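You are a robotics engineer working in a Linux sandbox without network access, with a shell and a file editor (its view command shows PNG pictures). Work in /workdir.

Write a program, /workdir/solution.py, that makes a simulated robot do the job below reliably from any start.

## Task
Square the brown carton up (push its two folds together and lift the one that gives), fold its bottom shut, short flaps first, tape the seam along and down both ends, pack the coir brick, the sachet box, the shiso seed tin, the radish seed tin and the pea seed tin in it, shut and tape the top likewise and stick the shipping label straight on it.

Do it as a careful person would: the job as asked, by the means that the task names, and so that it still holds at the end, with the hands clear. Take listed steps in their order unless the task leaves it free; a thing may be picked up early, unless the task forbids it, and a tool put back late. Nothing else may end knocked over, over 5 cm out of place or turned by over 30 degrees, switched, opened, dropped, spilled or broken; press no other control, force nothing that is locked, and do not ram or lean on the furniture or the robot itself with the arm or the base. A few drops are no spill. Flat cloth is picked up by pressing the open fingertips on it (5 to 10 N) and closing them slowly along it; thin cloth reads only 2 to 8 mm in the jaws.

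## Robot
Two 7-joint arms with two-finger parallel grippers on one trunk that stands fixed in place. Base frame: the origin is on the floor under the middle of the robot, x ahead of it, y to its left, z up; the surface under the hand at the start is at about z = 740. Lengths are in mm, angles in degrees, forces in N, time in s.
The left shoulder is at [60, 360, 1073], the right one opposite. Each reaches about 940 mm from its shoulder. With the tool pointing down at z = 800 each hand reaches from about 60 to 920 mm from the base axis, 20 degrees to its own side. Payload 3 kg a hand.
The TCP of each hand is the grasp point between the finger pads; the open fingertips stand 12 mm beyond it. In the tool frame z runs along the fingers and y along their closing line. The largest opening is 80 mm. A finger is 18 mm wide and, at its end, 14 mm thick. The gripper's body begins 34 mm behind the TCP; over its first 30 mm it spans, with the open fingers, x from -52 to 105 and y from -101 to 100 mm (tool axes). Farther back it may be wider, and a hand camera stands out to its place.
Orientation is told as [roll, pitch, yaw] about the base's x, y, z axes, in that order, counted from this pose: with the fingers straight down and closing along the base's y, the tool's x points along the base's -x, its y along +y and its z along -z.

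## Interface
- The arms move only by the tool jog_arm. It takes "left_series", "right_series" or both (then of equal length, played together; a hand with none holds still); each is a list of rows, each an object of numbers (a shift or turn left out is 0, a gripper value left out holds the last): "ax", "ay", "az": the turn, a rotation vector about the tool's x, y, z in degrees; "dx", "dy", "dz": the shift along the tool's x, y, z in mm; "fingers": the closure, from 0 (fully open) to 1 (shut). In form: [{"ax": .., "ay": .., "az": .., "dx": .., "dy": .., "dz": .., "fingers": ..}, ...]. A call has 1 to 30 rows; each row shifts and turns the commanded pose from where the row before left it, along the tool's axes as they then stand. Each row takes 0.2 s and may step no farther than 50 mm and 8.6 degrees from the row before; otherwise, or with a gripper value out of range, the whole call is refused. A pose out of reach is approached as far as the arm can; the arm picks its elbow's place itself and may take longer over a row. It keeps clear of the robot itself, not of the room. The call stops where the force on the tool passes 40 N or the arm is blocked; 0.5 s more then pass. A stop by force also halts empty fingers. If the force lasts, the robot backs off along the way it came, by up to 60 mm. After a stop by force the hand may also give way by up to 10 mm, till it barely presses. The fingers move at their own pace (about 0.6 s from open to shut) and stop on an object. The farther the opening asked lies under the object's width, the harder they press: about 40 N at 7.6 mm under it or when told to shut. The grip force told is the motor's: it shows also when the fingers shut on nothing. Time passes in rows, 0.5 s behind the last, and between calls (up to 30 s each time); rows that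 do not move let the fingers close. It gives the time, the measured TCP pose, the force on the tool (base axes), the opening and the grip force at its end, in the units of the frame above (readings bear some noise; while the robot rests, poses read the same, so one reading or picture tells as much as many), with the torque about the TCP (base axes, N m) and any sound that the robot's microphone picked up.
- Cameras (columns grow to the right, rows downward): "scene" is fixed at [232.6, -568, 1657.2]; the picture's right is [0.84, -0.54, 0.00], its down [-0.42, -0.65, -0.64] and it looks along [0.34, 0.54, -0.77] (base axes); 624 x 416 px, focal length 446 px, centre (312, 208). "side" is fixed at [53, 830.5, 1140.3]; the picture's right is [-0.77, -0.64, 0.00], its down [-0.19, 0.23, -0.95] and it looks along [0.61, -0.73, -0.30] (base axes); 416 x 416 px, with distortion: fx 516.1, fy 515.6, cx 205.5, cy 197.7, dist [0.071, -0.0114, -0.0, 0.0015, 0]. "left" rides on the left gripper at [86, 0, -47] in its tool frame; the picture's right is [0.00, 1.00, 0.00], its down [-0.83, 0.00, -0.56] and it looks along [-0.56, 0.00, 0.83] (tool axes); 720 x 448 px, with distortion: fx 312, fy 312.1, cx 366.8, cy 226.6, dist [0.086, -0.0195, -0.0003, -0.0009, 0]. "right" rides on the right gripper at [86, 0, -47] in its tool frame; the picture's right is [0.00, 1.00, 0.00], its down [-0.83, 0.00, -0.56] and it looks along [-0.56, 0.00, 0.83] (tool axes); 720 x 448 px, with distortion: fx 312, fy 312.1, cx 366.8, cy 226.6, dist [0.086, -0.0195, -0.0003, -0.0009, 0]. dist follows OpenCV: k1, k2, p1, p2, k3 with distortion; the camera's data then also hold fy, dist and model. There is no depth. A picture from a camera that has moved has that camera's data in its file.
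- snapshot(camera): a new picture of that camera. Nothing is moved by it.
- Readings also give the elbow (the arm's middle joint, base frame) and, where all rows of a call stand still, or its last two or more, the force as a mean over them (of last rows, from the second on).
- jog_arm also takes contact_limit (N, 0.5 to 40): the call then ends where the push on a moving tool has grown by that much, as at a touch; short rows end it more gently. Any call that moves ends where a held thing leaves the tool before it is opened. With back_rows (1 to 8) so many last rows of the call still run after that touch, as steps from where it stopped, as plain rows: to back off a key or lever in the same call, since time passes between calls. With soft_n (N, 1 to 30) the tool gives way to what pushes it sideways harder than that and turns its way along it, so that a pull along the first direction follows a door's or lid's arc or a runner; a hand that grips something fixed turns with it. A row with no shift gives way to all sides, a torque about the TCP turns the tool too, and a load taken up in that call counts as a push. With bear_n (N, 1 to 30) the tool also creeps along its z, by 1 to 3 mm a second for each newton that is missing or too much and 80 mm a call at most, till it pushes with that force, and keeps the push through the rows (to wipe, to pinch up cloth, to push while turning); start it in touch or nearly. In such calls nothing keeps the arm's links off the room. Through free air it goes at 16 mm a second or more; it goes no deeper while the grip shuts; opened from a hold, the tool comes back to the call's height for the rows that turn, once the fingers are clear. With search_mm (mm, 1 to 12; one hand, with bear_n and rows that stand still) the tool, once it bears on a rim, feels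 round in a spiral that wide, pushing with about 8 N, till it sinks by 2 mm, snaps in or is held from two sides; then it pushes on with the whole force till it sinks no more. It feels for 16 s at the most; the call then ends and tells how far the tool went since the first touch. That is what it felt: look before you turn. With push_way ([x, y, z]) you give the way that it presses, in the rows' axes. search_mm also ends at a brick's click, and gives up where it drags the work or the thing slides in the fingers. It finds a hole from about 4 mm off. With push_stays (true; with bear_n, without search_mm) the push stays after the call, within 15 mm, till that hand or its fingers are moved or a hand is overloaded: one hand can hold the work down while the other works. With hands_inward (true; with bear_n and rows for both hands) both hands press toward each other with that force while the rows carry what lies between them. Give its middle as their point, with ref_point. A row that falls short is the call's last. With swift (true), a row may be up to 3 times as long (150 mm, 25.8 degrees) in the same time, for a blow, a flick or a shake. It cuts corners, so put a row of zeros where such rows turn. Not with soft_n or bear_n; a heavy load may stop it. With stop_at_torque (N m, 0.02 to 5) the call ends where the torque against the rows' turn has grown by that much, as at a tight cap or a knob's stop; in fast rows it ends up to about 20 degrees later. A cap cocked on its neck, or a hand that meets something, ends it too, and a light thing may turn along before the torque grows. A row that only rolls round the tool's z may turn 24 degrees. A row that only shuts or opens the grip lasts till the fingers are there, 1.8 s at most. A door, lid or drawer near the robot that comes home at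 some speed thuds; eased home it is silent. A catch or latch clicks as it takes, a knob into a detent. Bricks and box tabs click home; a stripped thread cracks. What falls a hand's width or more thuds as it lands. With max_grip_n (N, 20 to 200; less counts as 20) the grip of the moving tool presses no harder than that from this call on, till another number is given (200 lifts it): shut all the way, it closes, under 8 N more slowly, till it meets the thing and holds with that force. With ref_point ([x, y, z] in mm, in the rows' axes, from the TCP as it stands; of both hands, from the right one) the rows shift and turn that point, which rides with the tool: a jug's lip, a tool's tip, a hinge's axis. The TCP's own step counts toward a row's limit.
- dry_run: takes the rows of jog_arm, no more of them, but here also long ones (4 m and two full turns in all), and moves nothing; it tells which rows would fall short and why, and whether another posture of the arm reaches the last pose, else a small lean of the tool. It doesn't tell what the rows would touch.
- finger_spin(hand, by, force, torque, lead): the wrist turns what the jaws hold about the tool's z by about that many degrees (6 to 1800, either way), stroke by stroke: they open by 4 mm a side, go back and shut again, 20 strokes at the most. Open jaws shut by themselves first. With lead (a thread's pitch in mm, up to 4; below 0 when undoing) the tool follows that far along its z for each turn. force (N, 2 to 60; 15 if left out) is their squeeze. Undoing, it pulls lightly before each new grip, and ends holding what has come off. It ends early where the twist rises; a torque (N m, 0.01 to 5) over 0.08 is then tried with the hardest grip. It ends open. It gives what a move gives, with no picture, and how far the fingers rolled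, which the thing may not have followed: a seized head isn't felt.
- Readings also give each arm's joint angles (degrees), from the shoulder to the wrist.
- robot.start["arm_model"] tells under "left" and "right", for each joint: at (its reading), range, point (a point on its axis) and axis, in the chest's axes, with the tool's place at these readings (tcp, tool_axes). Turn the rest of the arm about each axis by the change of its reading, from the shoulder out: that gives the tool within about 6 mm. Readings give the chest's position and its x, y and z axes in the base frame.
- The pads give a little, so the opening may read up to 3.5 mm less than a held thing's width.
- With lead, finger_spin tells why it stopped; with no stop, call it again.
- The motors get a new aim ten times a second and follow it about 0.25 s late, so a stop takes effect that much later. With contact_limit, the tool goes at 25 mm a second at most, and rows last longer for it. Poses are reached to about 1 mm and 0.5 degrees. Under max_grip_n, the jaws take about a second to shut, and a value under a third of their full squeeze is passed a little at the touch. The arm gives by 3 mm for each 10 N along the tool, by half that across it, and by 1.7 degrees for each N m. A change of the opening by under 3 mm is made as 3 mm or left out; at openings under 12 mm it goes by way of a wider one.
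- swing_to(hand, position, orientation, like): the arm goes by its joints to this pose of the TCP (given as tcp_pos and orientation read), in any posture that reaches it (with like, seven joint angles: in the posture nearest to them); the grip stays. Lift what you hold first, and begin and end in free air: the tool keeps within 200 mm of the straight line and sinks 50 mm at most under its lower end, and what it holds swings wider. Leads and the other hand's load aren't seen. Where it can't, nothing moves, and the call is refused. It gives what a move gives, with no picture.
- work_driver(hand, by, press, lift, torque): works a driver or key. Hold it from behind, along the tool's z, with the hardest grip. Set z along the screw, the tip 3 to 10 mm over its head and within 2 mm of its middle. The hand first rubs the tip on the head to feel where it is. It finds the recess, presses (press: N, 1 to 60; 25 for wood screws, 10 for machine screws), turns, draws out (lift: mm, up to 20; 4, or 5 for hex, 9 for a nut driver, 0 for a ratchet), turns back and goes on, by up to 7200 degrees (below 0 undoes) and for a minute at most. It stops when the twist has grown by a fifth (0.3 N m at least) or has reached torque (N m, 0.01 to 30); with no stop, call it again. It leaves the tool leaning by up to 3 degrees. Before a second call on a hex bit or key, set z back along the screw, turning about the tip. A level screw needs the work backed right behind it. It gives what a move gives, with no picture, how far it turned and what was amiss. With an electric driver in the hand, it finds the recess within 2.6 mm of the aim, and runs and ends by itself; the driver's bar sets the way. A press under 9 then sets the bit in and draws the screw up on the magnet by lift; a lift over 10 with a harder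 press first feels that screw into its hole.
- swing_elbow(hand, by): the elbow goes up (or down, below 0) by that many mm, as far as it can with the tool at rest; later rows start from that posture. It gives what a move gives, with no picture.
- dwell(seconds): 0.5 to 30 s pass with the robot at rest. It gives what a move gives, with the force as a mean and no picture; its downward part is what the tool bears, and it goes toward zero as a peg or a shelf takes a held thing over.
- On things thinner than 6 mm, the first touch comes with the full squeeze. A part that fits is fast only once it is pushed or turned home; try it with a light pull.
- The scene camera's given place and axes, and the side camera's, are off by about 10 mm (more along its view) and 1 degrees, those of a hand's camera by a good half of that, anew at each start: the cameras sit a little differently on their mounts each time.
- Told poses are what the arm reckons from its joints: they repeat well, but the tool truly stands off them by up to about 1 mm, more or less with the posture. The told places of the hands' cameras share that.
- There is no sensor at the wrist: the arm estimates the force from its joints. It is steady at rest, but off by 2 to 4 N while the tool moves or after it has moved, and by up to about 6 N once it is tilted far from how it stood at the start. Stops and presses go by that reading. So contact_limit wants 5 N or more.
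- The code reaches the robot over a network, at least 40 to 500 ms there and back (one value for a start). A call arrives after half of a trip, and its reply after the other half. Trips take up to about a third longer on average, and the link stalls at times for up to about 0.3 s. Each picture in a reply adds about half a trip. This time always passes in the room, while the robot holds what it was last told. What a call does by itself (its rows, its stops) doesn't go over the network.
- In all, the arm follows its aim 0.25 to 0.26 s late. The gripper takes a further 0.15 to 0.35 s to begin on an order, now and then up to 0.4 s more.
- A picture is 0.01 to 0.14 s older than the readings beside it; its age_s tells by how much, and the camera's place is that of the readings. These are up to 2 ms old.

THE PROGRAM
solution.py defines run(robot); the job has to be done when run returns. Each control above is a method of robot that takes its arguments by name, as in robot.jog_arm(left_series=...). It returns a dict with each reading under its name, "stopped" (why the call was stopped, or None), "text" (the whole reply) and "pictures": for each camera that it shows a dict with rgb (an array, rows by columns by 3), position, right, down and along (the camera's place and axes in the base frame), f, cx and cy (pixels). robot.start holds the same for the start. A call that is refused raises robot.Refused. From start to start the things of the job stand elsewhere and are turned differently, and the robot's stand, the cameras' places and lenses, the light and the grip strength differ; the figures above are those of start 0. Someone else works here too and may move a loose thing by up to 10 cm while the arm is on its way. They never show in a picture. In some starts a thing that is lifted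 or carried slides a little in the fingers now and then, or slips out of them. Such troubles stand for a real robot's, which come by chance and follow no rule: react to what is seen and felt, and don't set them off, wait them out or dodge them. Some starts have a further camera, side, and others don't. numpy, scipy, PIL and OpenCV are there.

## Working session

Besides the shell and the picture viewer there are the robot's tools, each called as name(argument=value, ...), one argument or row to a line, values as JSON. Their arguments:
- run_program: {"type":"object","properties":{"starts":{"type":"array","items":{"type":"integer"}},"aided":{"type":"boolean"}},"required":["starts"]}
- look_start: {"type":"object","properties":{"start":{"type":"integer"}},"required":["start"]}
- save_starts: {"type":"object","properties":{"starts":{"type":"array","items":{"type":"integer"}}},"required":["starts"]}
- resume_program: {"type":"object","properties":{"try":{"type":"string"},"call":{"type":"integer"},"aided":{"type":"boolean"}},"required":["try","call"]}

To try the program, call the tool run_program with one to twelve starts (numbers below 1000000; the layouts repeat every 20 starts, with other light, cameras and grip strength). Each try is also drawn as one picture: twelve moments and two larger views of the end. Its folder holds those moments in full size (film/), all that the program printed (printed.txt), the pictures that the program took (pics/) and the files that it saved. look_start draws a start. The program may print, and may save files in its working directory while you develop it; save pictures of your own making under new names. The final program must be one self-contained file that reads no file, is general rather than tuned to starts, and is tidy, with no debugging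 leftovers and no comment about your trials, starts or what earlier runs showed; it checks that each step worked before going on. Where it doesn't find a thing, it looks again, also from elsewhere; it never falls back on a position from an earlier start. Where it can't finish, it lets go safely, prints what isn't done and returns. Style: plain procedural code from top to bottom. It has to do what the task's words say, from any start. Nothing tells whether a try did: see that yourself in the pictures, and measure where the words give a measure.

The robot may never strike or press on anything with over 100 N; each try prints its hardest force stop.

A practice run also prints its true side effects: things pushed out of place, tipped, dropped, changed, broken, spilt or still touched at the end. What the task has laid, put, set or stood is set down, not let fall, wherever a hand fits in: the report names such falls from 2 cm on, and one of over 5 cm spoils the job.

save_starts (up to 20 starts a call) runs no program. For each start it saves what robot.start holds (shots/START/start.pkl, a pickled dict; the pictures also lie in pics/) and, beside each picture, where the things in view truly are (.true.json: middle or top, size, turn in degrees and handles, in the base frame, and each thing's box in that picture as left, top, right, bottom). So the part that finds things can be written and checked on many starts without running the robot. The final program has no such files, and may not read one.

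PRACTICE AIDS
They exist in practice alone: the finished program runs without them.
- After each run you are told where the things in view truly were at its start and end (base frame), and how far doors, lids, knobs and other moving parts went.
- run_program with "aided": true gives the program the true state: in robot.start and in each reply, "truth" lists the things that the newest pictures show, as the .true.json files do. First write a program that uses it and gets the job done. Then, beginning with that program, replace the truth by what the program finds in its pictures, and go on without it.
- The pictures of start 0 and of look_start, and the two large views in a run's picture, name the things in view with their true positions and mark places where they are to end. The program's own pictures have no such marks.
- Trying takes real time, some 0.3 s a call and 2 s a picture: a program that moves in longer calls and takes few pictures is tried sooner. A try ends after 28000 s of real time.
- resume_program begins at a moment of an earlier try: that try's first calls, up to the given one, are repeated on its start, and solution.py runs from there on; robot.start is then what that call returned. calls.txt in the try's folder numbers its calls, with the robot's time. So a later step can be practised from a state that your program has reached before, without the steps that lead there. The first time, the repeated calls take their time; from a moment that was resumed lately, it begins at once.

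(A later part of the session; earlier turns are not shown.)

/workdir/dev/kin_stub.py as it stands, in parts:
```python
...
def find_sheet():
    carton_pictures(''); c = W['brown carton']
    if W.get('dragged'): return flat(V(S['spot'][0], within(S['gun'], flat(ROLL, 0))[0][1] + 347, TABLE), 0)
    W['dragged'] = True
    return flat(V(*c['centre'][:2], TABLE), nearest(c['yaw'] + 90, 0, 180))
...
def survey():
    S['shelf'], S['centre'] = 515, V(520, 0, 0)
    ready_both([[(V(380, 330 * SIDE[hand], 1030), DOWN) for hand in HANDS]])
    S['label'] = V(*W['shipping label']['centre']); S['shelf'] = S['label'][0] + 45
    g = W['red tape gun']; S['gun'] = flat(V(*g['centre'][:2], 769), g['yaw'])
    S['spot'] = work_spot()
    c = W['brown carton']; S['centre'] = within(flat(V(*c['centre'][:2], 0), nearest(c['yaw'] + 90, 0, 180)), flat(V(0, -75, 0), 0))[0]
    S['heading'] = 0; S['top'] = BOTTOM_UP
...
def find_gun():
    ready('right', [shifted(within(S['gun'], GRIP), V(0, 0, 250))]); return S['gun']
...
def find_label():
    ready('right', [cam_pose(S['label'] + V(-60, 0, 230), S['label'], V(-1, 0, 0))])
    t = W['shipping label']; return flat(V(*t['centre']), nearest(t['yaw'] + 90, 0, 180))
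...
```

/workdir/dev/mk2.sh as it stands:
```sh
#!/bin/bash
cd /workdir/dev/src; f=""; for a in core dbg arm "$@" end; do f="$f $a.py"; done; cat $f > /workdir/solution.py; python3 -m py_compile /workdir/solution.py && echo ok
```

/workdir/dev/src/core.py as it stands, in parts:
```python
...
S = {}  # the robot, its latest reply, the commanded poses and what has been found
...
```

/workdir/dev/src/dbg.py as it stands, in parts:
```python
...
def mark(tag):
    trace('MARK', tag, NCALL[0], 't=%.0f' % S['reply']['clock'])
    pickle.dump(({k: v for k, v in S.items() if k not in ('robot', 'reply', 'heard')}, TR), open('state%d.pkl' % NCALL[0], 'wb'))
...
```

View /tmp/m1.png

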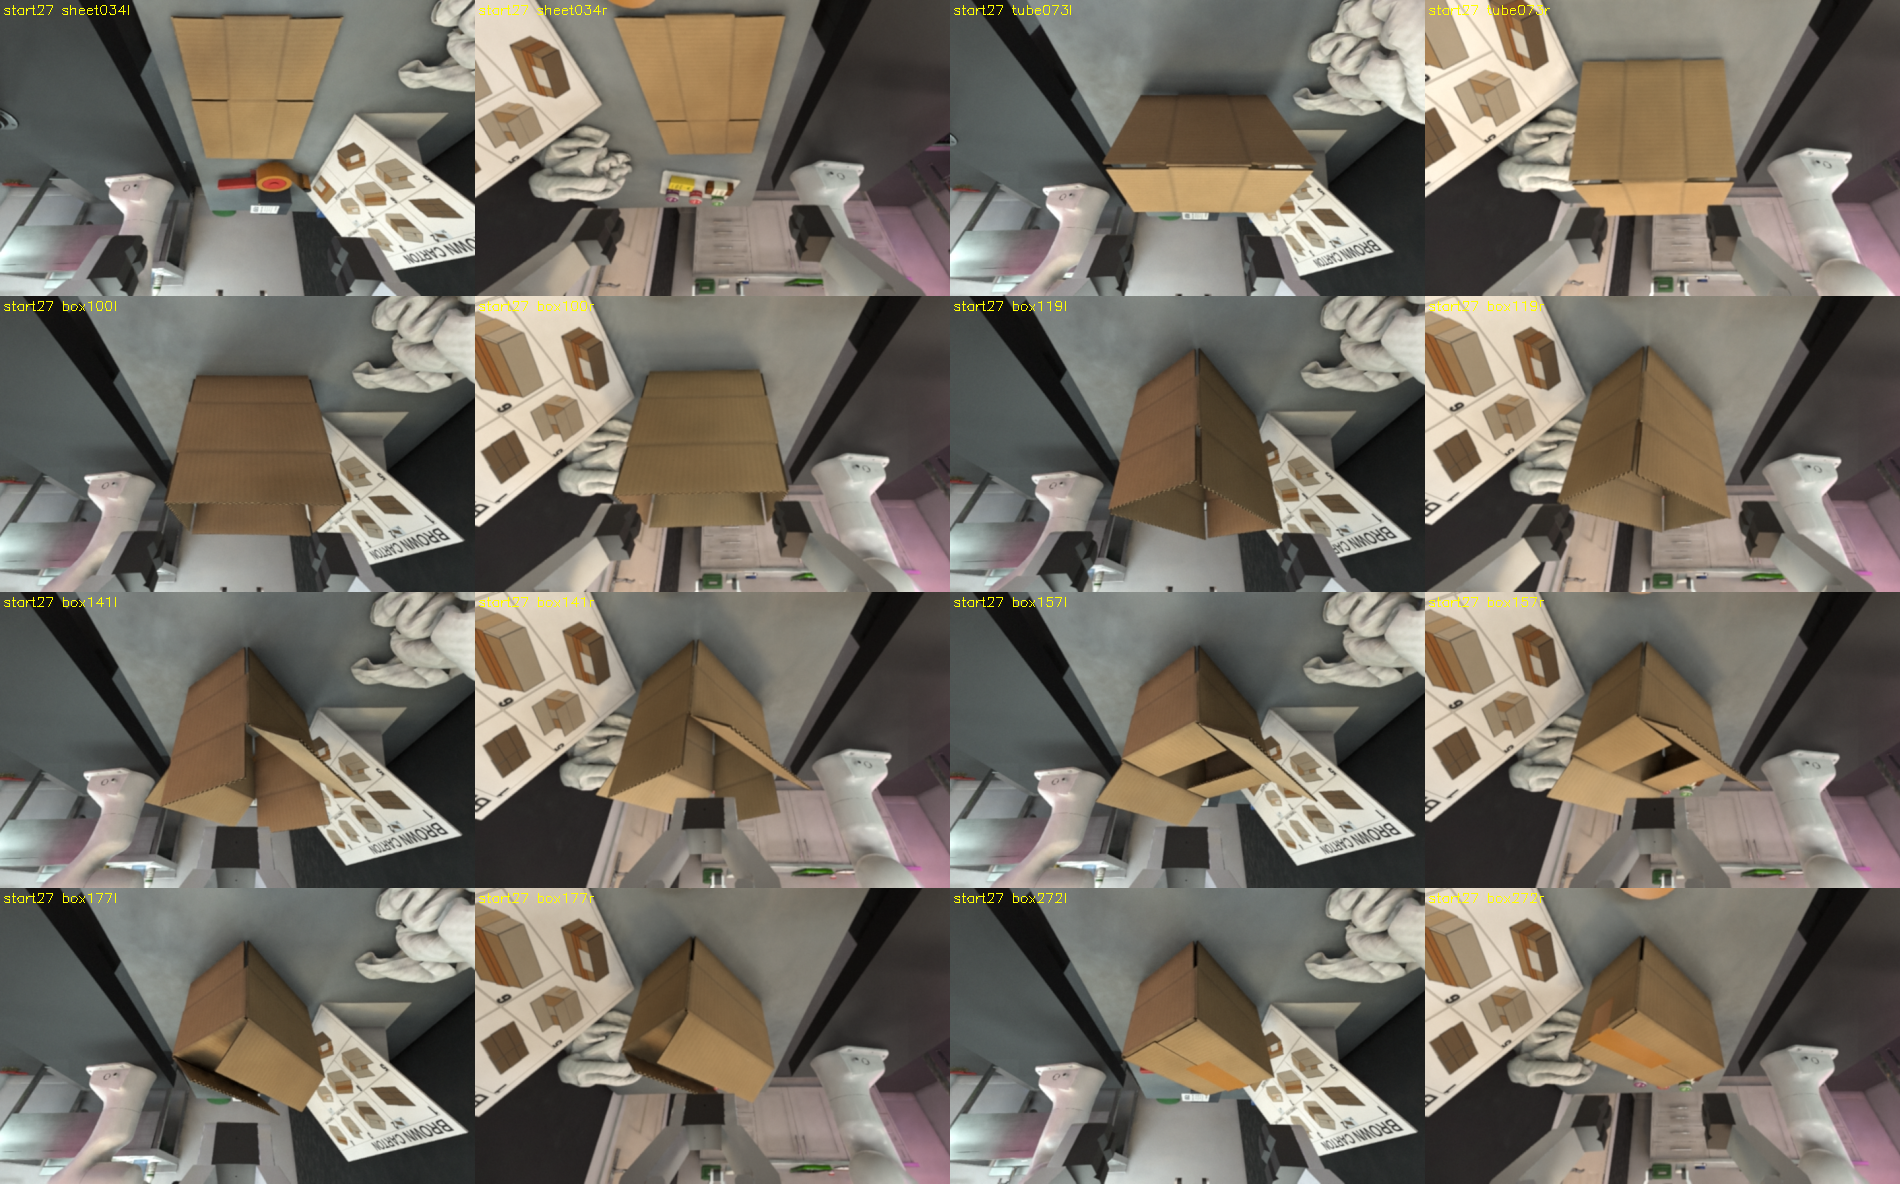

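View /tmp/m.png

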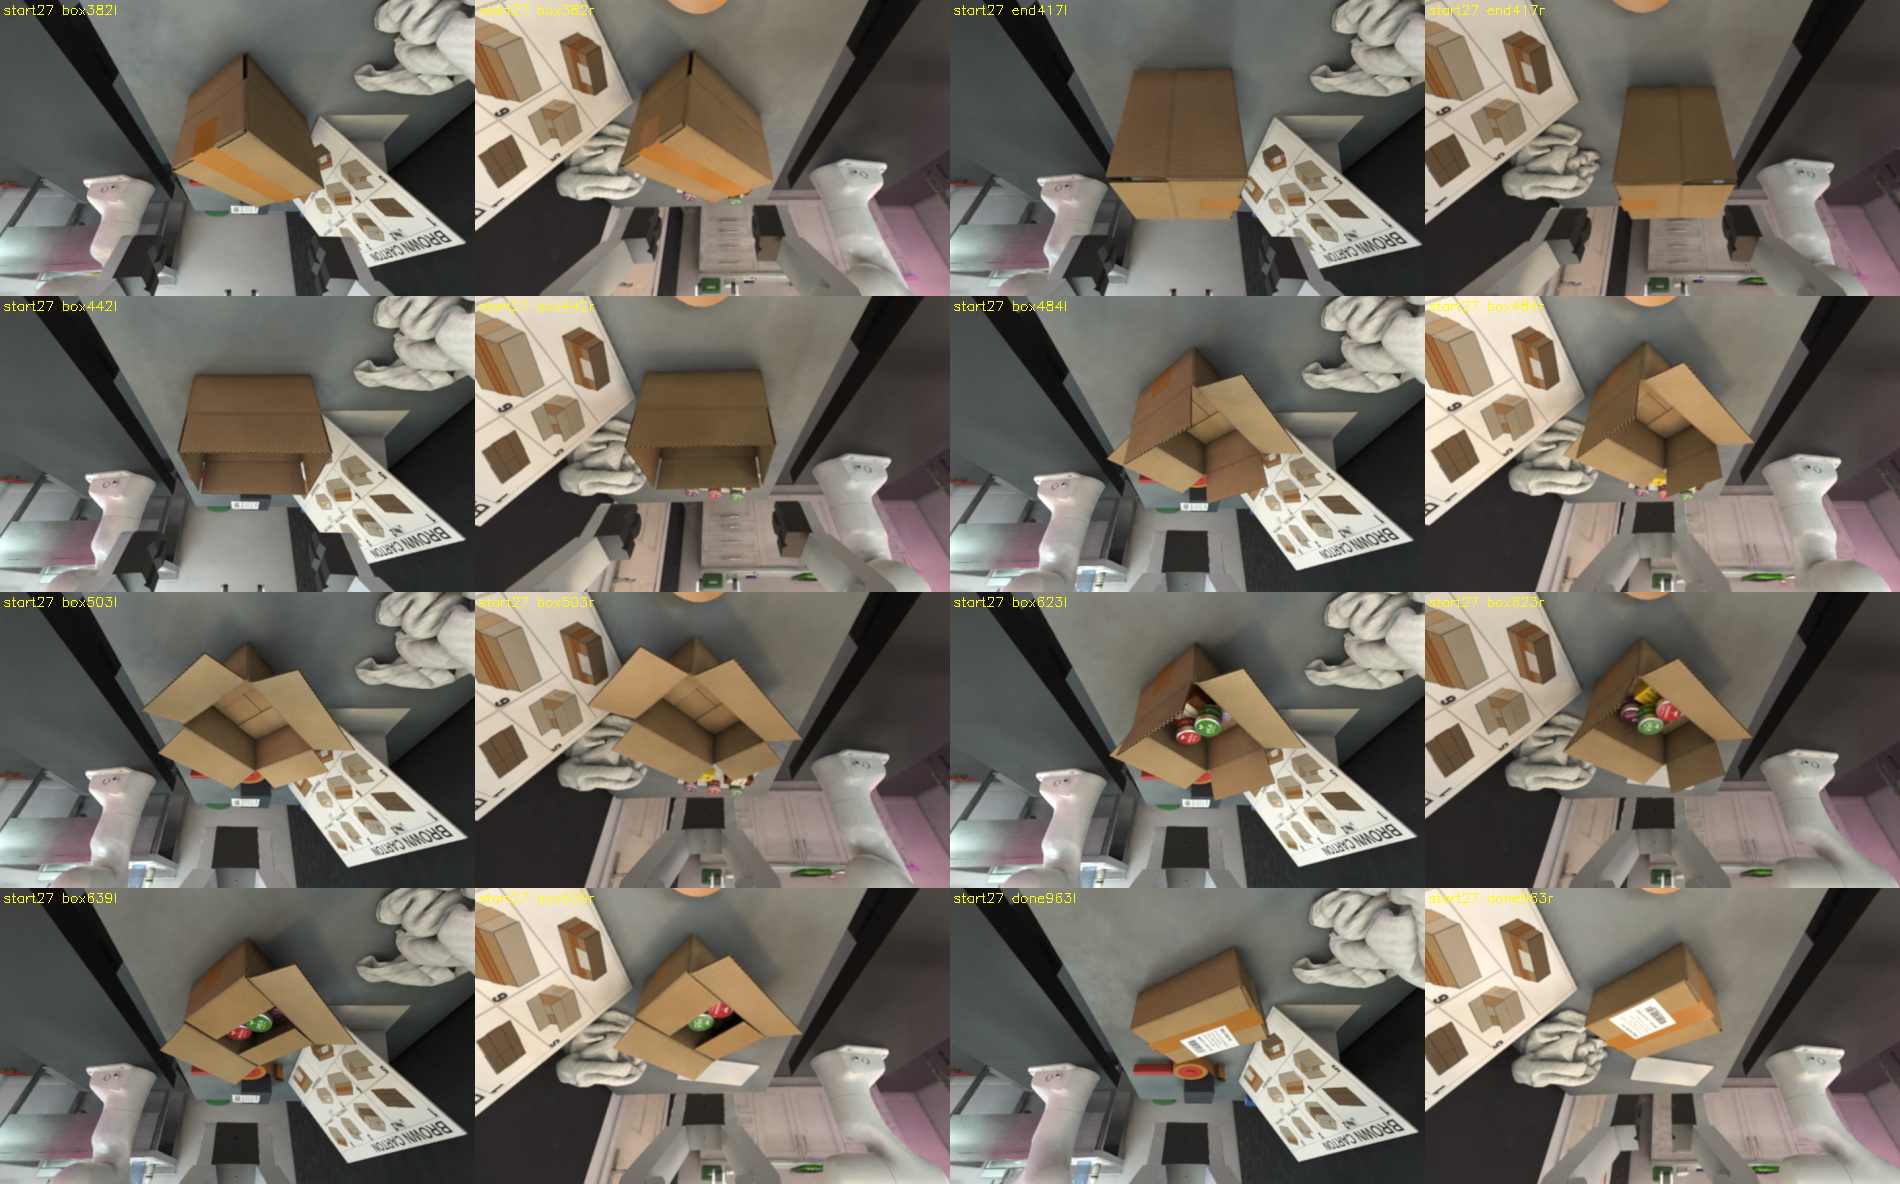

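```bash
cd /workdir/dev/src; cat > t11.py <<'EOF'
def trial():
    for c in ('left', 'right'):
        p = dict(S['robot'].start['pictures'][c]); p['truth'] = S['robot'].start.get('truth'); pickle.dump(p, open('start%s.pkl' % c[0], 'wb'))
    survey(); mark('surveyed')
    find_sheet()
    find_gun()
    find_label()
    mark('end')
EOF
../mk2.sh square carry flaps tape pack label aid t11
```

```text
ok
```

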